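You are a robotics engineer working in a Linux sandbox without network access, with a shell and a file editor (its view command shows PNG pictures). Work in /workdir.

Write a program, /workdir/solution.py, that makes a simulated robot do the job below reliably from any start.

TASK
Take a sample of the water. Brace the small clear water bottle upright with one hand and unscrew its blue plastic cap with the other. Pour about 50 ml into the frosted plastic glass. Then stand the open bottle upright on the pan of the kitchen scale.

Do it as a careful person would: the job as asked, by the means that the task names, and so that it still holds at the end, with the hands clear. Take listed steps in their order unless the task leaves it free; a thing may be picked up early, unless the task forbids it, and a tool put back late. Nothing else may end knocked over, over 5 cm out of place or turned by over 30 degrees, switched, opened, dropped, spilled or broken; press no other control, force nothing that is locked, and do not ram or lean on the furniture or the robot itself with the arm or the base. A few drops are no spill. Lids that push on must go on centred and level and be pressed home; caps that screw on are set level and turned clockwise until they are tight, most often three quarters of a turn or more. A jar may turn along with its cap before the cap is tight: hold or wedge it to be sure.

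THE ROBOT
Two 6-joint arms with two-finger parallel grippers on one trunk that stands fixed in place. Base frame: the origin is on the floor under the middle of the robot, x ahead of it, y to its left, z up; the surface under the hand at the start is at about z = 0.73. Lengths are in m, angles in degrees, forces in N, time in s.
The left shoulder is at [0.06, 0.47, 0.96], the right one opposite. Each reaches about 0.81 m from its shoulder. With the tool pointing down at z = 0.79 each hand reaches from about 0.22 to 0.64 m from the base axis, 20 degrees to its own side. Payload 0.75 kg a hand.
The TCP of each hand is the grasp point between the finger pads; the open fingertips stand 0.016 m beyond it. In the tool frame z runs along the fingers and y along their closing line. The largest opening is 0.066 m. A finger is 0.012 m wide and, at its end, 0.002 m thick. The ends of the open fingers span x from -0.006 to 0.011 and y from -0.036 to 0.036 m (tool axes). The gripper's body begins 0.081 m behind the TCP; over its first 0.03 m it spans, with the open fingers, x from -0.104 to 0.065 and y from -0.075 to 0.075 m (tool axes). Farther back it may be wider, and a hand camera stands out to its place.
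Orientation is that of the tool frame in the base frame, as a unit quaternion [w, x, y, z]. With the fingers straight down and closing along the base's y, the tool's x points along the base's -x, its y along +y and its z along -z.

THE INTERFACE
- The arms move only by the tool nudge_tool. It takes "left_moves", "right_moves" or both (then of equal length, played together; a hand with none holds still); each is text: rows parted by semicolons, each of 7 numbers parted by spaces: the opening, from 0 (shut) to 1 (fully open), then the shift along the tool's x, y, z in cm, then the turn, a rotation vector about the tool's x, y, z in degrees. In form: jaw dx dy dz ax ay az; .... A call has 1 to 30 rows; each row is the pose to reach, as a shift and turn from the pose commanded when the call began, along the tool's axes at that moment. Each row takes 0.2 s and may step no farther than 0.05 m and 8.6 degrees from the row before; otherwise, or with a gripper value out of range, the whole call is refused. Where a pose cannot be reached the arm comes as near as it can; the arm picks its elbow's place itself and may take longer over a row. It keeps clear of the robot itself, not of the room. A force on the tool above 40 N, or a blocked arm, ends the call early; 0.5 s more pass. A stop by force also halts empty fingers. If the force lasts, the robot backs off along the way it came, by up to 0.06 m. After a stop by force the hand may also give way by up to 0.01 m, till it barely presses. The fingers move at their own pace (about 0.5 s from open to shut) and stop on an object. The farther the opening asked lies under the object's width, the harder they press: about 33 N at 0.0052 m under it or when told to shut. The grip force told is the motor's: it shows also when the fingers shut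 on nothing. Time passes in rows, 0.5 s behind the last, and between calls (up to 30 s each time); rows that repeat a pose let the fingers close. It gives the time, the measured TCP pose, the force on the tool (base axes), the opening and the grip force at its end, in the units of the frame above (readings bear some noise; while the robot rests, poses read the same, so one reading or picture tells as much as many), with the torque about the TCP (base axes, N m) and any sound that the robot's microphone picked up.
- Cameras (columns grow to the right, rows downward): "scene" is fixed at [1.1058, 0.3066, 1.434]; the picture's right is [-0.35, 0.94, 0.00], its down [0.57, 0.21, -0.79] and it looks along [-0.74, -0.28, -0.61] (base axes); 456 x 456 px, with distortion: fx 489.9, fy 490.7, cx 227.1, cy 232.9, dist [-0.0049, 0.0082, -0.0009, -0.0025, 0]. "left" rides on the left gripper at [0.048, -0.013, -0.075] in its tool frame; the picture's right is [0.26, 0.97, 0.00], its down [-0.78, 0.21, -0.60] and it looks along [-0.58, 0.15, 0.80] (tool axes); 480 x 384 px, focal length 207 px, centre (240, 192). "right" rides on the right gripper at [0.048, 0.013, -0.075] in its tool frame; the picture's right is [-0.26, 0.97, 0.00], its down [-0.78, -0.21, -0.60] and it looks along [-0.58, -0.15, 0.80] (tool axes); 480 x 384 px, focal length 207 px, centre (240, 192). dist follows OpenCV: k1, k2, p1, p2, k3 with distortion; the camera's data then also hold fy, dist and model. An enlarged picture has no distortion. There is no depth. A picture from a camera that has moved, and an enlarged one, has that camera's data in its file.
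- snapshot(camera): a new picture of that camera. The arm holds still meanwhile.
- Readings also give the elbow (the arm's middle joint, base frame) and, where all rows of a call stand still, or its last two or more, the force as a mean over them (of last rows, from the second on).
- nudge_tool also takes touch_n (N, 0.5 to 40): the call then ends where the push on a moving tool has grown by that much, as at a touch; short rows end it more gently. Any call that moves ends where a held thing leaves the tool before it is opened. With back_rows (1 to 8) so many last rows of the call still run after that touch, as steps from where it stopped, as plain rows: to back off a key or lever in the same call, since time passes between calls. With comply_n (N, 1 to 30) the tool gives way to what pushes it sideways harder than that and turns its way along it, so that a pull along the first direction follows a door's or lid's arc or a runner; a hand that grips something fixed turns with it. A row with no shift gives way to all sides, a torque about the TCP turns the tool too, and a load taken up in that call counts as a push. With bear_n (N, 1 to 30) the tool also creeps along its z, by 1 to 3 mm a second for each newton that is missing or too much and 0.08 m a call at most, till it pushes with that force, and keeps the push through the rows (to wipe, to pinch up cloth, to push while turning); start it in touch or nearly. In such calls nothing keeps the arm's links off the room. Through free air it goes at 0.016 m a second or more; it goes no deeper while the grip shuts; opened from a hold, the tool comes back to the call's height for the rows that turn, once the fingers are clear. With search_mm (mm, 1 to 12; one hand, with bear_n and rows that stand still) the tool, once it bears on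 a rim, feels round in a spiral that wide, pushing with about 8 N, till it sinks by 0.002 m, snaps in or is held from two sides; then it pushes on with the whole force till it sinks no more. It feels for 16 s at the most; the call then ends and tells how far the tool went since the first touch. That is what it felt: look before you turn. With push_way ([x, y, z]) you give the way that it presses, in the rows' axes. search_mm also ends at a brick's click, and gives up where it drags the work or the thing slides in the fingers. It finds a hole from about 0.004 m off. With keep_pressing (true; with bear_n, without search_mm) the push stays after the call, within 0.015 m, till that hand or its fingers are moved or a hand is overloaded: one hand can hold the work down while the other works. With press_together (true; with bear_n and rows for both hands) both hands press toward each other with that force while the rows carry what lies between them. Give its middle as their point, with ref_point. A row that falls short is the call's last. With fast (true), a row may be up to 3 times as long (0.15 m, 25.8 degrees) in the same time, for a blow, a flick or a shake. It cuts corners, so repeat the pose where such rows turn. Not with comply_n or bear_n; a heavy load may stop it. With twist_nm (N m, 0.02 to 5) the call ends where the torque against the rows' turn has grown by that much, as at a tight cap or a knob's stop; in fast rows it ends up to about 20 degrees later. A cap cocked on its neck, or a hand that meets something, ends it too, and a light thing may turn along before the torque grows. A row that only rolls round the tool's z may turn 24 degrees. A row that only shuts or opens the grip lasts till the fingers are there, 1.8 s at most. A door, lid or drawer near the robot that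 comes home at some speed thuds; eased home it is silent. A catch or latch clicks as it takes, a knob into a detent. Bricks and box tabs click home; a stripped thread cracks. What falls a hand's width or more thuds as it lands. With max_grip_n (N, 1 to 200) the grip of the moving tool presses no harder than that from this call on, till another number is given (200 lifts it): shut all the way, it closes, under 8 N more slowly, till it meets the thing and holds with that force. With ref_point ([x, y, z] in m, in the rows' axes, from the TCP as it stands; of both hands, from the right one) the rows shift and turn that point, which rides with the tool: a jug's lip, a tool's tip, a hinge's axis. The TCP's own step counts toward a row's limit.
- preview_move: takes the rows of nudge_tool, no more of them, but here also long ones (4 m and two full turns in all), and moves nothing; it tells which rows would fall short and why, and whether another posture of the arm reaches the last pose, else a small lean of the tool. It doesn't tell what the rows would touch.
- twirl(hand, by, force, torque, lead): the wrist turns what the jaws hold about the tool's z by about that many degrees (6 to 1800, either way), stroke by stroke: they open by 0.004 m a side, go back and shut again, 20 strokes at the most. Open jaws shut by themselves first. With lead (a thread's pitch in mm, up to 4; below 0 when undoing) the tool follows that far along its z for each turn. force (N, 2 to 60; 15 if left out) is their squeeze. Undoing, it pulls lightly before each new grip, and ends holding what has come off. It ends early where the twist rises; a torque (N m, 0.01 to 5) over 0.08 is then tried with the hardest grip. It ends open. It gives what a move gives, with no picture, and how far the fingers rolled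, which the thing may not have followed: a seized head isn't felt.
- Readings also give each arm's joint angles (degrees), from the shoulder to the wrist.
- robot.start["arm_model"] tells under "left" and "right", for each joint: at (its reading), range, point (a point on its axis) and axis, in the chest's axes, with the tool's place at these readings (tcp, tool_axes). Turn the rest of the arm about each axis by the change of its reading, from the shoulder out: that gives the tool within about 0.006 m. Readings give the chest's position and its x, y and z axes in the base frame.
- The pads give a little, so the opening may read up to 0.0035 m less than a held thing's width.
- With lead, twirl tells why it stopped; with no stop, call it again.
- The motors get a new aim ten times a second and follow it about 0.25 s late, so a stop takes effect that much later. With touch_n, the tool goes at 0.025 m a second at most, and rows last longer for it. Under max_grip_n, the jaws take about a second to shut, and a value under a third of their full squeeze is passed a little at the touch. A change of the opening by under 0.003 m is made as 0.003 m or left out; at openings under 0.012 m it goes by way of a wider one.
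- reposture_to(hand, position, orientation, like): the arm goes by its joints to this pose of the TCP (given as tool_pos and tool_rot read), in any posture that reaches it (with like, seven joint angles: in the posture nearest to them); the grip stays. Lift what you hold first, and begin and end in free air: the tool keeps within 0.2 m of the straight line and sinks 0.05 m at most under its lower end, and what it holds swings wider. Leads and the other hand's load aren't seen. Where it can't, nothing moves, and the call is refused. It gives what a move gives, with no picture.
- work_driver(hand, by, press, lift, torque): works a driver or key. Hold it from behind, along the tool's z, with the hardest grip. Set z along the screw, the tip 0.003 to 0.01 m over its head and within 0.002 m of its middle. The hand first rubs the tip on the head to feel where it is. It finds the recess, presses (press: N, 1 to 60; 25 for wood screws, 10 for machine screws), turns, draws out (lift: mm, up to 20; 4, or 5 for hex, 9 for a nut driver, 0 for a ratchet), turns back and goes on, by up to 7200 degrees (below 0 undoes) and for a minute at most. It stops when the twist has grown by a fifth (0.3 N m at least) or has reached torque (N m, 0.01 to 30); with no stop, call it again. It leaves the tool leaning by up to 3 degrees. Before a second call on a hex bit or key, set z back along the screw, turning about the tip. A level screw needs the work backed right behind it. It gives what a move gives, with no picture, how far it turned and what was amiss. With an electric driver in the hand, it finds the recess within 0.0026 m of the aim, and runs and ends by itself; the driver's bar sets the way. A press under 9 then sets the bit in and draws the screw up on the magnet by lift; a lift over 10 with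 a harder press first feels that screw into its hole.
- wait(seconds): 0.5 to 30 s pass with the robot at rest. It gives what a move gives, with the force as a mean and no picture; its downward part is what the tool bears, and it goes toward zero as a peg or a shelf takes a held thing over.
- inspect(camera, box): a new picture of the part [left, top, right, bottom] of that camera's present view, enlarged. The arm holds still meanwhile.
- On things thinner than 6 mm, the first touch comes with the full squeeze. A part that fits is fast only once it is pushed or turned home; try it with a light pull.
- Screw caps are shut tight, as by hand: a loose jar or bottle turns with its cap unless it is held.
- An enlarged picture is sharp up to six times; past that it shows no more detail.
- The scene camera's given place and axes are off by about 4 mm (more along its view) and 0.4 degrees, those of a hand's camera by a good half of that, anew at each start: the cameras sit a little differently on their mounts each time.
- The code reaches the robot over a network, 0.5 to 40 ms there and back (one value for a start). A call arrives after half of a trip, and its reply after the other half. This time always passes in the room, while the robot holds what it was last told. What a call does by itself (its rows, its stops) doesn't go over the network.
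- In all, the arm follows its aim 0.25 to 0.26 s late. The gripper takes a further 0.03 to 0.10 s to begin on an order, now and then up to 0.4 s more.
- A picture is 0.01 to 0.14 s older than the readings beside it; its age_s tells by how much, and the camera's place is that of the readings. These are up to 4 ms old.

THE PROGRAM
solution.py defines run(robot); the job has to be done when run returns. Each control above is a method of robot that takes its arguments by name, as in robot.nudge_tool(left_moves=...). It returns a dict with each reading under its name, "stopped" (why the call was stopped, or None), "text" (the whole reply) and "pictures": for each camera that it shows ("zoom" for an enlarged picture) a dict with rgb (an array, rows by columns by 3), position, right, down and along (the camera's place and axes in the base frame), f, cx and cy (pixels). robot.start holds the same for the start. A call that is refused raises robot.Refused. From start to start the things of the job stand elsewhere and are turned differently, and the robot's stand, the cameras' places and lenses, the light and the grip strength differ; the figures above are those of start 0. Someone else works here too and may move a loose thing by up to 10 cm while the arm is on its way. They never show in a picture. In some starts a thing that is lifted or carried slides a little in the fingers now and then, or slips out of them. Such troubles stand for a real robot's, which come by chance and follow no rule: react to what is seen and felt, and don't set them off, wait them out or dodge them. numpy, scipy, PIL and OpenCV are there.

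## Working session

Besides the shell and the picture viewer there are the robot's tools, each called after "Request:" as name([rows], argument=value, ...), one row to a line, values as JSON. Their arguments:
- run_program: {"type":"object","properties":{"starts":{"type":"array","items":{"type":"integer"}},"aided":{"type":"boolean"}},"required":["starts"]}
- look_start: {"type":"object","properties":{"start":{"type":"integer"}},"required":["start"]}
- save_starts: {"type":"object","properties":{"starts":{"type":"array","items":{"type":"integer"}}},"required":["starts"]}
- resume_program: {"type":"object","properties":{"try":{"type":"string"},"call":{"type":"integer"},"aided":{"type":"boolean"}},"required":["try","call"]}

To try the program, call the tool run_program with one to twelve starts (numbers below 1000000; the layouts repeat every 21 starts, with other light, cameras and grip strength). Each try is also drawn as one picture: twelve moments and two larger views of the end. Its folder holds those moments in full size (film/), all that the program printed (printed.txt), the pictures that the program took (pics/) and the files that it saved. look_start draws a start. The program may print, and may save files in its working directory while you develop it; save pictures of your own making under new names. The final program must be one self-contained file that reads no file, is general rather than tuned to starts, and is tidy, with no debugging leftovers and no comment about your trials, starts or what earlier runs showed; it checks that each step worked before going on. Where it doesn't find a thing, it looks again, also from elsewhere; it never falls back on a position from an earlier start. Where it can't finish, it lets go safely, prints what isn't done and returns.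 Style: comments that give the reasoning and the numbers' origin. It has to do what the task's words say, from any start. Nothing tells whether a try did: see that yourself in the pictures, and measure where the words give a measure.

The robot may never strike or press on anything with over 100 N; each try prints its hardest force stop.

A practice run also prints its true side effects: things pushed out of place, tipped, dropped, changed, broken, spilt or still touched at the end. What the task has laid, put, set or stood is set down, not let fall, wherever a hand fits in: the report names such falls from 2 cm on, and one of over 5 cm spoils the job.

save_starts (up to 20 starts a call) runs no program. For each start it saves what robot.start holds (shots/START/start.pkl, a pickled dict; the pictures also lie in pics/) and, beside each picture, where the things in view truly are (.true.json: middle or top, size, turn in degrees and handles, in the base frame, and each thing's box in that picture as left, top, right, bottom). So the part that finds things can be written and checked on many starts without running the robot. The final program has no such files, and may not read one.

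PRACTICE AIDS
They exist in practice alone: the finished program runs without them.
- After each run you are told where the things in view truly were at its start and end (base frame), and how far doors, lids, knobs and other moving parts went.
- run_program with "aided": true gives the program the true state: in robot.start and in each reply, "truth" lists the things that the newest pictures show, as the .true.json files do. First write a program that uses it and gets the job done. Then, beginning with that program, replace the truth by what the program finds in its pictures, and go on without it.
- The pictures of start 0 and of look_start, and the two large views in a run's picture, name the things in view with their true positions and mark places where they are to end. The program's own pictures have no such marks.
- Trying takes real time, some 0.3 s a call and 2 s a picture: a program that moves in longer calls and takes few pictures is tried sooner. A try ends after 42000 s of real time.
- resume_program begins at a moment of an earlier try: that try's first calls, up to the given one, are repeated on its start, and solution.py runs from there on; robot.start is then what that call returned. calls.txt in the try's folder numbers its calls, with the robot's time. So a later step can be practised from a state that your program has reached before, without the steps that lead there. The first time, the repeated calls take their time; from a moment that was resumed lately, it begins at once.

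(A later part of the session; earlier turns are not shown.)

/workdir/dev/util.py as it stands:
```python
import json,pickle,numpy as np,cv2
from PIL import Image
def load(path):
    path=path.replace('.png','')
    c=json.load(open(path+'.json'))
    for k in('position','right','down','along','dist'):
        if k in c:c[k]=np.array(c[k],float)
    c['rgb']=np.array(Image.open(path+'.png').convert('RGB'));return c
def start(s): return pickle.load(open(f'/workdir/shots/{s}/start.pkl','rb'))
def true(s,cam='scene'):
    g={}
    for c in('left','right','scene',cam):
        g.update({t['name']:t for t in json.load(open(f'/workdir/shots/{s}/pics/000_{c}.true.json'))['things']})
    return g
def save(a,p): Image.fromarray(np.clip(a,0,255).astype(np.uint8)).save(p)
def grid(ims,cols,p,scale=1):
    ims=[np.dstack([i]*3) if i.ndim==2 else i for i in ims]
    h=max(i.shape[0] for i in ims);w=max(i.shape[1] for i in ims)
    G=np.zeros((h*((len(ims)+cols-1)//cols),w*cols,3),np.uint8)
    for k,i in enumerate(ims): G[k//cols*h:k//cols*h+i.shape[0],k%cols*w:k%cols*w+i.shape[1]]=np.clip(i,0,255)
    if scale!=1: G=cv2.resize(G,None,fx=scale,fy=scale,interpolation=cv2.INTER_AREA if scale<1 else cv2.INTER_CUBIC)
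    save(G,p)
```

```bash
cd /workdir && python dev/last.py runs/061_* && cat dev/last.py
```

```text
"""Montage of each try's last gauge picture (the last zoom from the right hand's camera) and of its end."""
import sys,glob,json,cv2,numpy as np; sys.path.insert(0,'dev')
from util import grid
ims=[];ends=[]
for d in sys.argv[1:]:
    scene=np.array(json.load(open(d+'/pics/000_scene.json'))['position'])
    best=None
    fs=sorted(glob.glob(d+'/pics/*_zoom.json'),key=lambda f:int(f.split('/')[-1].split('_')[0]))
    pos=[np.array(json.load(open(f))['position']) for f in fs]
    # the gauge's place is the one most zooms were taken from
    cnt=[sum(np.linalg.norm(p-q)<0.01 for q in pos) for p in pos]
    g=pos[int(np.argmax(cnt))]
    best=[f for f,p in zip(fs,pos) if np.linalg.norm(p-g)<0.01][-1]
    im=cv2.resize(cv2.imread(best[:-5]+'.png'),(480,480))[...,::-1].copy()
    p=[l.strip() for l in open(d+'/printed.txt') if l.startswith('poured')]
    cv2.putText(im,d[14:]+' '+(p[-1] if p else '-')+' #'+best.split('/')[-1][:3],(5,25),0,.8,(255,255,0),2); ims.append(im)
    e=cv2.resize(cv2.imread(sorted(glob.glob(d+'/film/*.png'))[-1]),(480,480))[...,::-1].copy()
    cv2.putText(e,d[14:],(5,25),0,.8,(255,255,0),2); ends.append(e)
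grid(ims,4,'/tmp/m.png',1.0); grid(ends,4,'/tmp/e.png',1.0)
```

View /tmp/m.png

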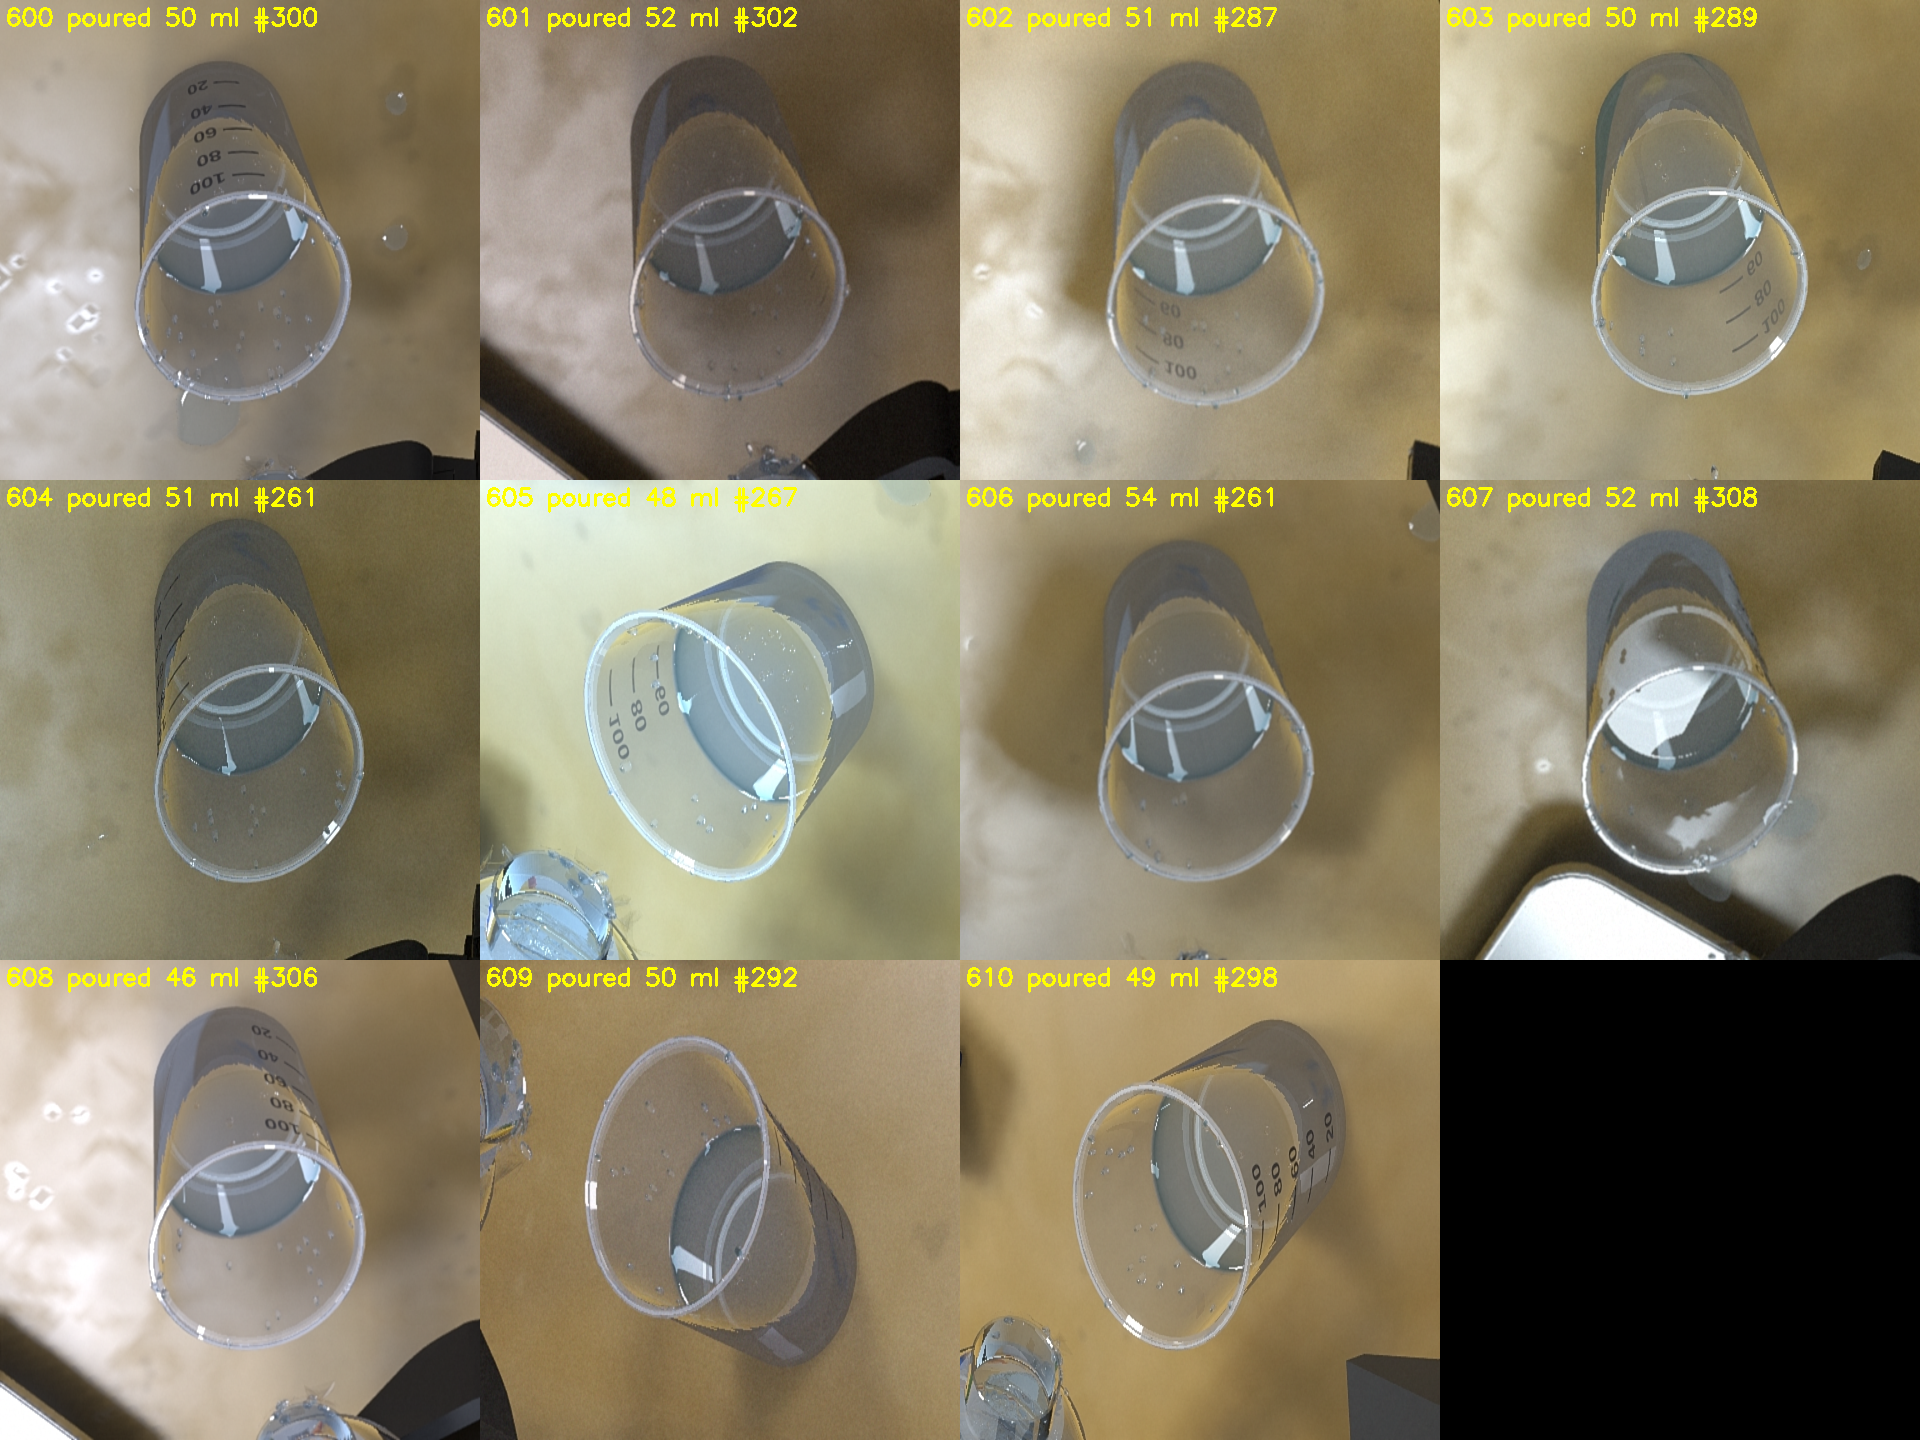

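View /tmp/e.png

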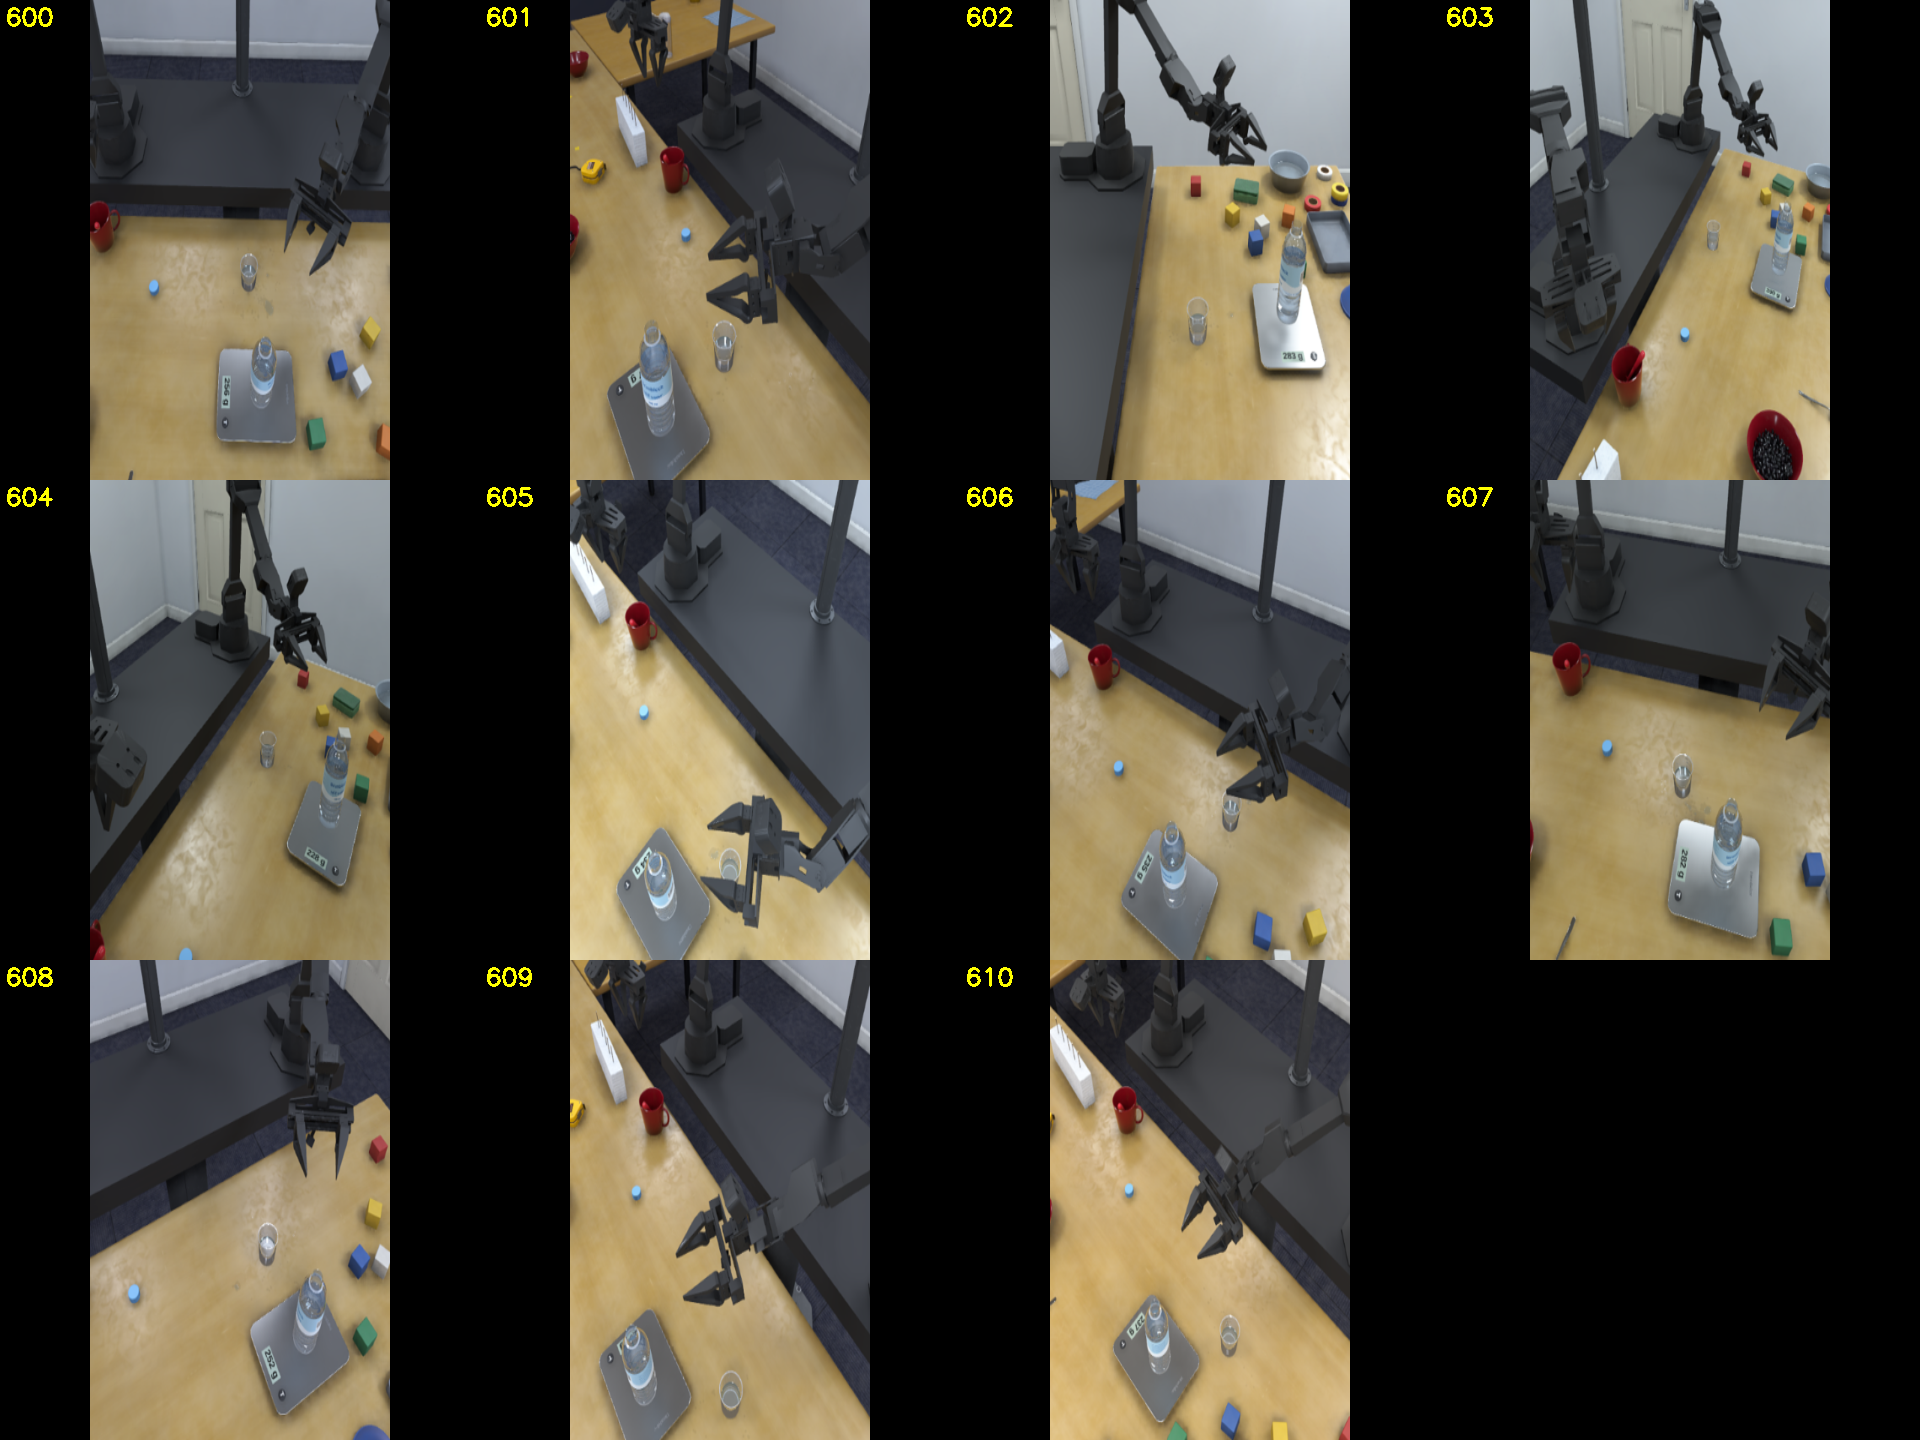

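```bash
cd /workdir && python - <<'EOF'
import glob,cv2,numpy as np
fs=sorted(glob.glob('runs/061_start602/pics/*_right.png'),key=lambda f:int(f.split('/')[-1].split('_')[0]))
print(fs)
ims=[cv2.imread(f) for f in fs[-2:]]
for im,f in zip(ims,fs[-2:]): cv2.putText(im,f.split('/')[-1],(5,20),0,.6,(0,255,255),2)
cv2.imwrite('/tmp/c.png',np.hstack(ims))
EOF
cmp solution.py dev/final_candidate4.py && echo pure
```

```text
['runs/061_start602/pics/000_right.png', 'runs/061_start602/pics/012_right.png', 'runs/061_start602/pics/046_right.png', 'runs/061_start602/pics/053_right.png', 'runs/061_start602/pics/061_right.png', 'runs/061_start602/pics/148_right.png']
pure
```

View /tmp/c.png

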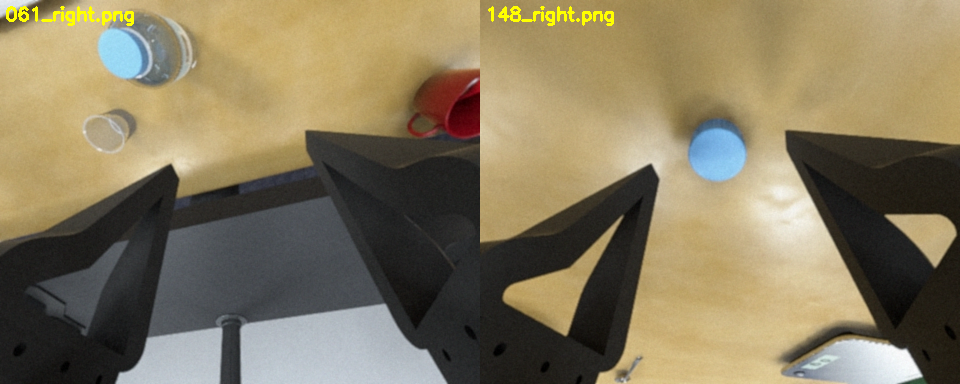

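Request:
run_program(starts=[611,612,613,614,615,616,617,618,619,620])

```text
start 611: the program ran to its end; ended at 256 s after 292 calls; force stops 0; side effects: none; picture: runs/062_start611/film.png
truly, at the start (base frame, m): still water bottle middle [0.403, 0.024, 0.826], turned 120.0 degrees; frosted plastic glass middle [0.393, 0.204, 0.763], turned 175.0 degrees; kitchen scale pan top [0.61, 0.118, 0.748], turned 0.0 degrees; bottle cap middle [0.403, 0.024, 0.918], turned 120.0 degrees
truly, at the end (base frame, m): still water bottle middle [0.61, 0.113, 0.844], turned 145.0 degrees; frosted plastic glass middle [0.393, 0.204, 0.763], turned 175.0 degrees; kitchen scale pan top [0.61, 0.118, 0.748], turned 0.0 degrees; plastic spoon middle [0.267, -0.446, 0.785], turned -149.0 degrees; large plastic mug middle [0.251, -0.439, 0.773], turned 120.0 degrees; wooden cube middle [0.555, 0.345, 0.75], turned -78.0 degrees; kitchen scale middle [0.61, 0.1, 0.739], turned 0.0 degrees; wooden cube middle [0.68, 0.262, 0.75], turned -82.0 degrees; steel nail middle [0.308, -0.663, 0.835], turned -97.0 degrees; bottle cap middle [0.351, -0.27, 0.738], turned -94.0 degrees; wooden cube middle [0.585, 0.405, 0.75], turned -63.0 degrees; steel nail middle [0.303, -0.707, 0.835], turned -97.0 degrees; kitchen scale tare button middle [0.665, 0.014, 0.749], slid to -0.0 (shut 0.0, open 0.002); wooden cube middle [0.485, 0.46, 0.75], turned -49.0 degrees; funnel middle [0.85, 0.15, 0.792], turned -70.0 degrees; tape measure middle [0.501, -0.678, 0.747], turned -143.0 degrees
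truly, parts that move: kitchen scale tare button slides from 0 (shut) to 2 (open) mm: -0 at the start, -0 to -0 on the way, -0 at the end; measuring tape hook slides from 0 (shut) to 45 (open) mm: -0 at the start, -0 to -0 on the way, -0 at the end
poured 53 ml
done

start 612: the program ran to its end; ended at 242 s after 279 calls; force stops 0; side effects: none; picture: runs/062_start612/film.png
truly, at the start (base frame, m): still water bottle middle [0.563, -0.117, 0.826], turned 83.0 degrees; frosted plastic glass middle [0.376, 0.169, 0.763], turned -99.0 degrees; kitchen scale pan top [0.61, 0.118, 0.748], turned 0.0 degrees; bottle cap middle [0.563, -0.117, 0.918], turned 83.0 degrees; plastic spoon middle [0.267, -0.446, 0.785], turned -149.0 degrees; large plastic mug middle [0.251, -0.439, 0.773], turned 120.0 degrees; kitchen scale middle [0.61, 0.1, 0.739], turned 0.0 degrees; wooden cube middle [0.555, 0.345, 0.75], turned -78.0 degrees
truly, at the end (base frame, m): still water bottle middle [0.607, 0.118, 0.844], turned 137.0 degrees; frosted plastic glass middle [0.376, 0.169, 0.763], turned -99.0 degrees; kitchen scale pan top [0.61, 0.118, 0.748], turned 0.0 degrees; plastic spoon middle [0.267, -0.446, 0.785], turned -149.0 degrees; large plastic mug middle [0.251, -0.439, 0.773], turned 120.0 degrees; kitchen scale middle [0.61, 0.1, 0.739], turned 0.0 degrees; wooden cube middle [0.555, 0.345, 0.75], turned -78.0 degrees; steel nail middle [0.308, -0.663, 0.835], turned -97.0 degrees; wooden cube middle [0.68, 0.262, 0.75], turned -82.0 degrees; bottle cap middle [0.349, -0.274, 0.738], turned -120.0 degrees; steel nail middle [0.303, -0.707, 0.835], turned -97.0 degrees; kitchen scale tare button middle [0.665, 0.014, 0.749], slid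 to -0.0 (shut 0.0, open 0.002); wooden cube middle [0.485, 0.46, 0.75], turned -49.0 degrees; steel nail middle [0.295, -0.753, 0.835], turned -97.0 degrees; tape measure middle [0.501, -0.678, 0.747], turned -143.0 degrees; tape lock slider middle [0.469, -0.697, 0.747], slid to 0.0 (shut 0.0, open 0.007)
truly, parts that move: tape lock slider slides from 0 (shut) to 7 (open) mm: 0 at the start, 0 to 0 on the way, 0 at the end; kitchen scale tare button slides from 0 (shut) to 2 (open) mm: -0 at the start, -0 to -0 on the way, -0 at the end; measuring tape hook slides from 0 (shut) to 45 (open) mm: -0 at the start, -0 to -0 on the way, -0 at the end
poured 50 ml
done

start 613: the program ran to its end; ended at 300 s after 308 calls; force stops 1, the hardest at 40 N; side effects: none; picture: runs/062_start613/film.png
truly, at the start (base frame, m): still water bottle middle [0.422, -0.141, 0.826], turned -63.0 degrees; frosted plastic glass middle [0.452, 0.172, 0.763], turned 83.0 degrees; kitchen scale pan top [0.61, 0.068, 0.748], turned 0.0 degrees; bottle cap middle [0.422, -0.141, 0.918], turned -63.0 degrees; plastic spoon middle [0.267, -0.496, 0.785], turned -149.0 degrees; wooden cube middle [0.555, 0.295, 0.75], turned -78.0 degrees; kitchen scale middle [0.61, 0.05, 0.739], turned 0.0 degrees; large plastic mug middle [0.251, -0.49, 0.773], turned 120.0 degrees; wooden cube middle [0.485, 0.41, 0.75], turned -49.0 degrees; kitchen scale tare button middle [0.665, -0.036, 0.749], slid to -0.0 (shut 0.0, open 0.002); wooden cube middle [0.585, 0.355, 0.75], turned -63.0 degrees
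truly, at the end (base frame, m): still water bottle middle [0.608, 0.068, 0.844], turned 4.0 degrees; frosted plastic glass middle [0.452, 0.172, 0.763], turned 83.0 degrees; kitchen scale pan top [0.61, 0.068, 0.748], turned 0.0 degrees; plastic spoon middle [0.267, -0.496, 0.785], turned -149.0 degrees; large plastic mug middle [0.251, -0.49, 0.773], turned 120.0 degrees; kitchen scale middle [0.61, 0.05, 0.739], turned 0.0 degrees; bottle cap middle [0.347, -0.296, 0.738], turned 83.0 degrees; kitchen scale tare button middle [0.665, -0.036, 0.749], slid to -0.0 (shut 0.0, open 0.002); wooden cube middle [0.555, 0.295, 0.75], turned -78.0 degrees; steel nail middle [0.307, -0.714, 0.835], turned -97.0 degrees; wooden cube middle [0.68, 0.212, 0.75], turned -82.0 degrees; wooden cube middle [0.585, 0.355, 0.75], turned -63.0 degrees; wooden cube middle [0.485, 0.41, 0.75], turned -49.0 degrees
truly, parts that move: kitchen scale tare button slides from 0 (shut) to 2 (open) mm: -0 at the start, -0 to -0 on the way, -0 at the end; measuring tape hook slides from 0 (shut) to 45 (open) mm: -0 at the start, -0 to -0 on the way, -0 at the end
taking the bottle anew: the bottle has slipped
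poured 51 ml
done

start 614: the program ran to its end; ended at 242 s after 265 calls; force stops 0; side effects: none; picture: runs/062_start614/film.png
truly, at the start (base frame, m): still water bottle middle [0.523, -0.162, 0.826], turned -37.0 degrees; frosted plastic glass middle [0.394, 0.16, 0.763], turned 140.0 degrees; kitchen scale pan top [0.66, 0.118, 0.748], turned 0.0 degrees; steel nail middle [0.345, -0.753, 0.835], turned -97.0 degrees; steel nail middle [0.353, -0.707, 0.835], turned -97.0 degrees; steel nail middle [0.341, -0.8, 0.835], turned -97.0 degrees; steel nail middle [0.335, -0.847, 0.835], turned -97.0 degrees; polystyrene foam block middle [0.35, -0.752, 0.776], turned -97.0 degrees; bottle cap middle [0.523, -0.162, 0.918], turned -37.0 degrees; measuring tape hook middle [0.511, -0.669, 0.747], slid to -0.0 (shut 0.0, open 0.045); tape lock slider middle [0.519, -0.697, 0.747], slid to 0.0 (shut 0.0, open 0.007); tape measure middle [0.551, -0.678, 0.747], turned -143.0 degrees; plastic spoon middle [0.317, -0.446, 0.785], turned -149.0 degrees; large plastic mug middle [0.301, -0.439, 0.773], turned 120.0 degrees; wrist strap middle [0.593, -0.75, 0.736]; yellow tape marker middle [0.559, -0.872, 0.73], turned -101.0 degrees
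truly, at the end (base frame, m): still water bottle middle [0.662, 0.118, 0.844], turned 24.0 degrees; frosted plastic glass middle [0.394, 0.16, 0.763], turned 140.0 degrees; kitchen scale pan top [0.66, 0.118, 0.748], turned 0.0 degrees; plastic spoon middle [0.317, -0.446, 0.785], turned -149.0 degrees; large plastic mug middle [0.301, -0.439, 0.773], turned 120.0 degrees; kitchen scale middle [0.66, 0.1, 0.739], turned 0.0 degrees; steel nail middle [0.358, -0.663, 0.835], turned -97.0 degrees; wooden cube middle [0.605, 0.345, 0.75], turned -78.0 degrees; wooden cube middle [0.73, 0.262, 0.75], turned -82.0 degrees; bottle cap middle [0.474, -0.292, 0.738], turned 121.0 degrees; steel nail middle [0.353, -0.707, 0.835], turned -97.0 degrees; kitchen scale tare button middle [0.715, 0.014, 0.749], slid to -0.0 (shut 0.0, open 0.002); wooden cube middle [0.635, 0.405, 0.75], turned -63.0 degrees; wooden cube middle [0.535, 0.46, 0.75], turned -49.0 degrees; wooden cube middle [0.74, 0.452, 0.75], turned -112.0 degrees; polystyrene foam block middle [0.35, -0.752, 0.776], turned -97.0 degrees
truly, parts that move: measuring tape hook slides from 0 (shut) to 45 (open) mm: -0 at the start, -0 to -0 on the way, -0 at the end; tape lock slider slides from 0 (shut) to 7 (open) mm: 0 at the start, 0 to 0 on the way, 0 at the end; kitchen scale tare button slides from 0 (shut) to 2 (open) mm: -0 at the start, -0 to -0 on the way, -0 at the end
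poured 50 ml
done

start 615: the program ran to its end; ended at 249 s after 294 calls; force stops 0; side effects: none; picture: runs/062_start615/film.png
truly, at the start (base frame, m): still water bottle middle [0.515, -0.133, 0.826], turned 177.0 degrees; frosted plastic glass middle [0.387, 0.165, 0.763], turned -132.0 degrees; kitchen scale pan top [0.61, 0.118, 0.748], turned 0.0 degrees; bottle cap middle [0.515, -0.133, 0.918], turned 177.0 degrees; plastic spoon middle [0.267, -0.446, 0.785], turned -149.0 degrees; large plastic mug middle [0.251, -0.44, 0.773], turned 120.0 degrees; kitchen scale middle [0.61, 0.1, 0.739], turned 0.0 degrees; wooden cube middle [0.555, 0.345, 0.75], turned -78.0 degrees
truly, at the end (base frame, m): still water bottle middle [0.609, 0.117, 0.844], turned -133.0 degrees; frosted plastic glass middle [0.387, 0.165, 0.763], turned -132.0 degrees; kitchen scale pan top [0.61, 0.118, 0.748], turned 0.0 degrees; plastic spoon middle [0.267, -0.446, 0.785], turned -149.0 degrees; large plastic mug middle [0.251, -0.44, 0.773], turned 120.0 degrees; kitchen scale middle [0.61, 0.1, 0.739], turned 0.0 degrees; steel nail middle [0.307, -0.664, 0.835], turned -97.0 degrees; wooden cube middle [0.555, 0.345, 0.75], turned -78.0 degrees; wooden cube middle [0.68, 0.262, 0.75], turned -82.0 degrees; bottle cap middle [0.326, -0.292, 0.738], turned -26.0 degrees; steel nail middle [0.303, -0.708, 0.835], turned -97.0 degrees; kitchen scale tare button middle [0.665, 0.014, 0.749], slid to -0.0 (shut 0.0, open 0.002); wooden cube middle [0.485, 0.46, 0.75], turned -49.0 degrees; steel nail middle [0.295, -0.753, 0.835], turned -97.0 degrees; tape measure middle [0.501, -0.679, 0.747], turned -143.0 degrees; tape lock slider middle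 [0.469, -0.698, 0.747], slid to 0.0 (shut 0.0, open 0.007)
truly, parts that move: tape lock slider slides from 0 (shut) to 7 (open) mm: 0 at the start, 0 to 0 on the way, 0 at the end; kitchen scale tare button slides from 0 (shut) to 2 (open) mm: -0 at the start, -0 to -0 on the way, -0 at the end; measuring tape hook slides from 0 (shut) to 45 (open) mm: -0 at the start, -0 to -0 on the way, -0 at the end
poured 51 ml
done

start 616: the program ran to its end; ended at 249 s after 279 calls; force stops 0; side effects: none; picture: runs/062_start616/film.png
truly, at the start (base frame, m): still water bottle middle [0.453, -0.029, 0.826], turned -159.0 degrees; frosted plastic glass middle [0.357, 0.0, 0.763], turned 53.0 degrees; kitchen scale pan top [0.61, 0.068, 0.748], turned 0.0 degrees; bottle cap middle [0.453, -0.029, 0.918], turned -159.0 degrees; plastic spoon middle [0.267, -0.496, 0.785], turned -149.0 degrees; large plastic mug middle [0.251, -0.489, 0.773], turned 120.0 degrees
truly, at the end (base frame, m): still water bottle middle [0.612, 0.065, 0.844], turned -120.0 degrees; frosted plastic glass middle [0.357, 0.0, 0.763], turned 54.0 degrees; kitchen scale pan top [0.61, 0.068, 0.748], turned 0.0 degrees; plastic spoon middle [0.267, -0.496, 0.785], turned -149.0 degrees; large plastic mug middle [0.251, -0.489, 0.773], turned 120.0 degrees; kitchen scale middle [0.61, 0.05, 0.739], turned 0.0 degrees; bottle cap middle [0.392, -0.33, 0.738], turned -31.0 degrees; wooden cube middle [0.68, 0.212, 0.75], turned -82.0 degrees; steel nail middle [0.308, -0.713, 0.835], turned -97.0 degrees; kitchen scale tare button middle [0.665, -0.036, 0.749], slid to -0.0 (shut 0.0, open 0.002); steel nail middle [0.303, -0.757, 0.835], turned -97.0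 degrees; funnel middle [0.85, 0.1, 0.792], turned -70.0 degrees; measuring tape hook middle [0.461, -0.719, 0.747], slid to -0.0 (shut 0.0, open 0.045); steel nail middle [0.295, -0.803, 0.835], turned -97.0 degrees
truly, parts that move: measuring tape hook slides from 0 (shut) to 45 (open) mm: -0 at the start, -0 to -0 on the way, -0 at the end; kitchen scale tare button slides from 0 (shut) to 2 (open) mm: -0 at the start, -0 to -0 on the way, -0 at the end
poured 52 ml
done

start 617: the program ran to its end; ended at 215 s after 248 calls; force stops 0; side effects: none; picture: runs/062_start617/film.png
truly, at the start (base frame, m): still water bottle middle [0.37, -0.118, 0.826], turned -98.0 degrees; frosted plastic glass middle [0.464, 0.132, 0.763], turned 48.0 degrees; kitchen scale pan top [0.61, 0.118, 0.748], turned 0.0 degrees; bottle cap middle [0.37, -0.118, 0.918], turned -98.0 degrees; plastic spoon middle [0.267, -0.446, 0.785], turned -149.0 degrees; large plastic mug middle [0.251, -0.44, 0.773], turned 120.0 degrees; kitchen scale middle [0.61, 0.1, 0.739], turned 0.0 degrees; wooden cube middle [0.555, 0.345, 0.75], turned -78.0 degrees; kitchen scale tare button middle [0.665, 0.014, 0.749], slid to -0.0 (shut 0.0, open 0.002)
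truly, at the end (base frame, m): still water bottle middle [0.608, 0.117, 0.844], turned -68.0 degrees; frosted plastic glass middle [0.464, 0.132, 0.763], turned 48.0 degrees; kitchen scale pan top [0.61, 0.118, 0.748], turned 0.0 degrees; plastic spoon middle [0.267, -0.446, 0.785], turned -149.0 degrees; large plastic mug middle [0.251, -0.44, 0.773], turned 120.0 degrees; wooden cube middle [0.555, 0.345, 0.75], turned -78.0 degrees; kitchen scale middle [0.61, 0.1, 0.739], turned 0.0 degrees; steel nail middle [0.307, -0.664, 0.835], turned -97.0 degrees; wooden cube middle [0.68, 0.262, 0.75], turned -82.0 degrees; bottle cap middle [0.427, -0.313, 0.738], turned 36.0 degrees; wooden cube middle [0.585, 0.405, 0.75], turned -63.0 degrees; kitchen scale tare button middle [0.665, 0.014, 0.749], slid to -0.0 (shut 0.0, open 0.002); wooden cube middle [0.485, 0.46, 0.75], turned -49.0 degrees; tape measure middle [0.501, -0.679, 0.747], turned -143.0 degrees; tape lock slider middle [0.469, -0.698, 0.747], slid to 0.0 (shut 0.0, open 0.007); funnel middle [0.85, 0.15, 0.792], turned -70.0 degrees
truly, parts that move: kitchen scale tare button slides from 0 (shut) to 2 (open) mm: -0 at the start, -0 to -0 on the way, -0 at the end; tape lock slider slides from 0 (shut) to 7 (open) mm: 0 at the start, 0 to 0 on the way, 0 at the end; measuring tape hook slides from 0 (shut) to 45 (open) mm: -0 at the start, -0 to -0 on the way, -0 at the end
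poured 49 ml
done

start 618: the program ran to its end; ended at 259 s after 277 calls; force stops 0; side effects: none; picture: runs/062_start618/film.png
truly, at the start (base frame, m): still water bottle middle [0.437, -0.057, 0.826], turned -22.0 degrees; frosted plastic glass middle [0.348, 0.144, 0.763], turned 109.0 degrees; kitchen scale pan top [0.61, 0.168, 0.748], turned 0.0 degrees; bottle cap middle [0.437, -0.057, 0.918], turned -22.0 degrees; plastic spoon middle [0.267, -0.396, 0.785], turned -149.0 degrees; large plastic mug middle [0.251, -0.389, 0.773], turned 120.0 degrees; kitchen scale middle [0.61, 0.15, 0.739], turned 0.0 degrees
truly, at the end (base frame, m): still water bottle middle [0.609, 0.167, 0.844], turned 17.0 degrees; frosted plastic glass middle [0.348, 0.144, 0.763], turned 109.0 degrees; kitchen scale pan top [0.61, 0.168, 0.748], turned 0.0 degrees; plastic spoon middle [0.267, -0.396, 0.785], turned -149.0 degrees; steel nail middle [0.308, -0.613, 0.835], turned -97.0 degrees; large plastic mug middle [0.251, -0.389, 0.773], turned 120.0 degrees; kitchen scale middle [0.61, 0.15, 0.739], turned 0.0 degrees; steel nail middle [0.303, -0.657, 0.835], turned -97.0 degrees; wooden cube middle [0.555, 0.395, 0.75], turned -78.0 degrees; bottle cap middle [0.406, -0.295, 0.738], turned 109.0 degrees; wooden cube middle [0.68, 0.312, 0.75], turned -82.0 degrees; tape measure middle [0.501, -0.628, 0.747], turned -143.0 degrees; tape lock slider middle [0.469, -0.647, 0.747], slid to 0.0 (shut 0.0, open 0.007); polystyrene foam block middle [0.3, -0.702, 0.776], turned -97.0 degrees; funnel middle [0.85, 0.2, 0.792], turned -70.0 degrees
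truly, parts that move: tape lock slider slides from 0 (shut) to 7 (open) mm: 0 at the start, 0 to 0 on the way, 0 at the end; kitchen scale tare button slides from 0 (shut) to 2 (open) mm: -0 at the start, -0 to -0 on the way, -0 at the end; measuring tape hook slides from 0 (shut) to 45 (open) mm: -0 at the start, -0 to -0 on the way, -0 at the end
poured 49 ml
done

start 619: the program ran to its end; ended at 251 s after 286 calls; force stops 0; side effects: none; picture: runs/062_start619/film.png
truly, at the start (base frame, m): still water bottle middle [0.335, 0.016, 0.826], turned -153.0 degrees; frosted plastic glass middle [0.353, 0.18, 0.763], turned 109.0 degrees; kitchen scale pan top [0.61, 0.118, 0.748], turned 0.0 degrees; bottle cap middle [0.335, 0.016, 0.918], turned -153.0 degrees; kitchen scale middle [0.61, 0.1, 0.739], turned 0.0 degrees; kitchen scale tare button middle [0.665, 0.014, 0.749], slid to -0.0 (shut 0.0, open 0.002); plastic spoon middle [0.267, -0.446, 0.785], turned -149.0 degrees
truly, at the end (base frame, m): still water bottle middle [0.606, 0.115, 0.844], turned -119.0 degrees; frosted plastic glass middle [0.353, 0.18, 0.763], turned 109.0 degrees; kitchen scale pan top [0.61, 0.118, 0.748], turned 0.0 degrees; plastic spoon middle [0.267, -0.446, 0.785], turned -149.0 degrees; large plastic mug middle [0.251, -0.439, 0.773], turned 120.0 degrees; kitchen scale middle [0.61, 0.1, 0.739], turned 0.0 degrees; steel nail middle [0.308, -0.663, 0.835], turned -97.0 degrees; wooden cube middle [0.555, 0.345, 0.75], turned -78.0 degrees; wooden cube middle [0.68, 0.262, 0.75], turned -82.0 degrees; bottle cap middle [0.44, -0.276, 0.738], turned -23.0 degrees; steel nail middle [0.303, -0.707, 0.835], turned -97.0 degrees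; kitchen scale tare button middle [0.665, 0.014, 0.749], slid to -0.0 (shut 0.0, open 0.002); tape measure middle [0.501, -0.678, 0.747], turned -143.0 degrees; tape lock slider middle [0.469, -0.697, 0.747], slid to 0.0 (shut 0.0, open 0.007); polystyrene foam block middle [0.3, -0.752, 0.776], turned -97.0 degrees; funnel middle [0.85, 0.15, 0.792], turned -70.0 degrees
truly, parts that move: kitchen scale tare button slides from 0 (shut) to 2 (open) mm: -0 at the start, -0 to -0 on the way, -0 at the end; tape lock slider slides from 0 (shut) to 7 (open) mm: 0 at the start, 0 to 0 on the way, 0 at the end; measuring tape hook slides from 0 (shut) to 45 (open) mm: -0 at the start, -0 to -0 on the way, -0 at the end
poured 52 ml
done

start 620: the program ran to its end; ended at 223 s after 244 calls; force stops 0; side effects: none; picture: runs/062_start620/film.png
truly, at the start (base frame, m): still water bottle middle [0.342, -0.067, 0.826], turned 147.0 degrees; frosted plastic glass middle [0.441, 0.177, 0.763], turned -149.0 degrees; kitchen scale pan top [0.61, 0.068, 0.748], turned 0.0 degrees; bottle cap middle [0.342, -0.067, 0.918], turned 147.0 degrees; wooden cube middle [0.555, 0.295, 0.75], turned -78.0 degrees; kitchen scale middle [0.61, 0.05, 0.739], turned 0.0 degrees
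truly, at the end (base frame, m): still water bottle middle [0.607, 0.067, 0.844], turned -138.0 degrees; frosted plastic glass middle [0.441, 0.177, 0.763], turned -149.0 degrees; kitchen scale pan top [0.61, 0.068, 0.748], turned 0.0 degrees; plastic spoon middle [0.267, -0.496, 0.785], turned -149.0 degrees; large plastic mug middle [0.251, -0.49, 0.773], turned 120.0 degrees; kitchen scale middle [0.61, 0.05, 0.739], turned 0.0 degrees; kitchen scale tare button middle [0.665, -0.036, 0.749], slid to -0.0 (shut 0.0, open 0.002); wooden cube middle [0.555, 0.295, 0.75], turned -78.0 degrees; bottle cap middle [0.427, -0.252, 0.738], turned -72.0 degrees; wooden cube middle [0.68, 0.212, 0.75], turned -82.0 degrees; steel nail middle [0.307, -0.714, 0.835], turned -97.0 degrees
truly, parts that move: kitchen scale tare button slides from 0 (shut) to 2 (open) mm: -0 at the start, -0 to -0 on the way, -0 at the end; measuring tape hook slides from 0 (shut) to 45 (open) mm: -0 at the start, -0 to -0 on the way, -0 at the end
poured 52 ml
done
```

```bash
cd /workdir && python dev/last.py runs/062_* && grep -n -B6 -A4 reposture runs/062_start613/calls.txt | tail -50 | tr '\n' ';'
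```

```text
1-1 0.1 s inspect;2-2 0.4 s inspect;3-3 1.2 s inspect;4:4 2.6 s reposture_to;5-5 6.2 s nudge_tool;6-6 6.2 s snapshot;7:7 6.9 s reposture_to;8-8 9.7 s nudge_tool;9-9 9.7 s snapshot;10-10 9.7 s snapshot;11-11 13.9 s nudge_tool;--;78-78 93.9 s nudge_tool;79-79 93.9 s inspect;80-80 95.2 s nudge_tool;81-81 98.6 s nudge_tool;82-82 98.6 s inspect;83-83 98.8 s inspect;84:84 101.9 s reposture_to;85-85 103.8 s nudge_tool;86-86 105.5 s nudge_tool;87-87 105.5 s inspect;88-88 105.7 s inspect;--;140-140 185.3 s nudge_tool;141-141 186.3 s nudge_tool;142-142 186.3 s snapshot;143-143 186.4 s snapshot;144-144 188.9 s nudge_tool;145-145 190.1 s nudge_tool;146:146 190.9 s reposture_to;147-147 192.1 s nudge_tool;148-148 193.8 s nudge_tool;149-149 194.8 s nudge_tool;150-150 195.7 s nudge_tool;
```

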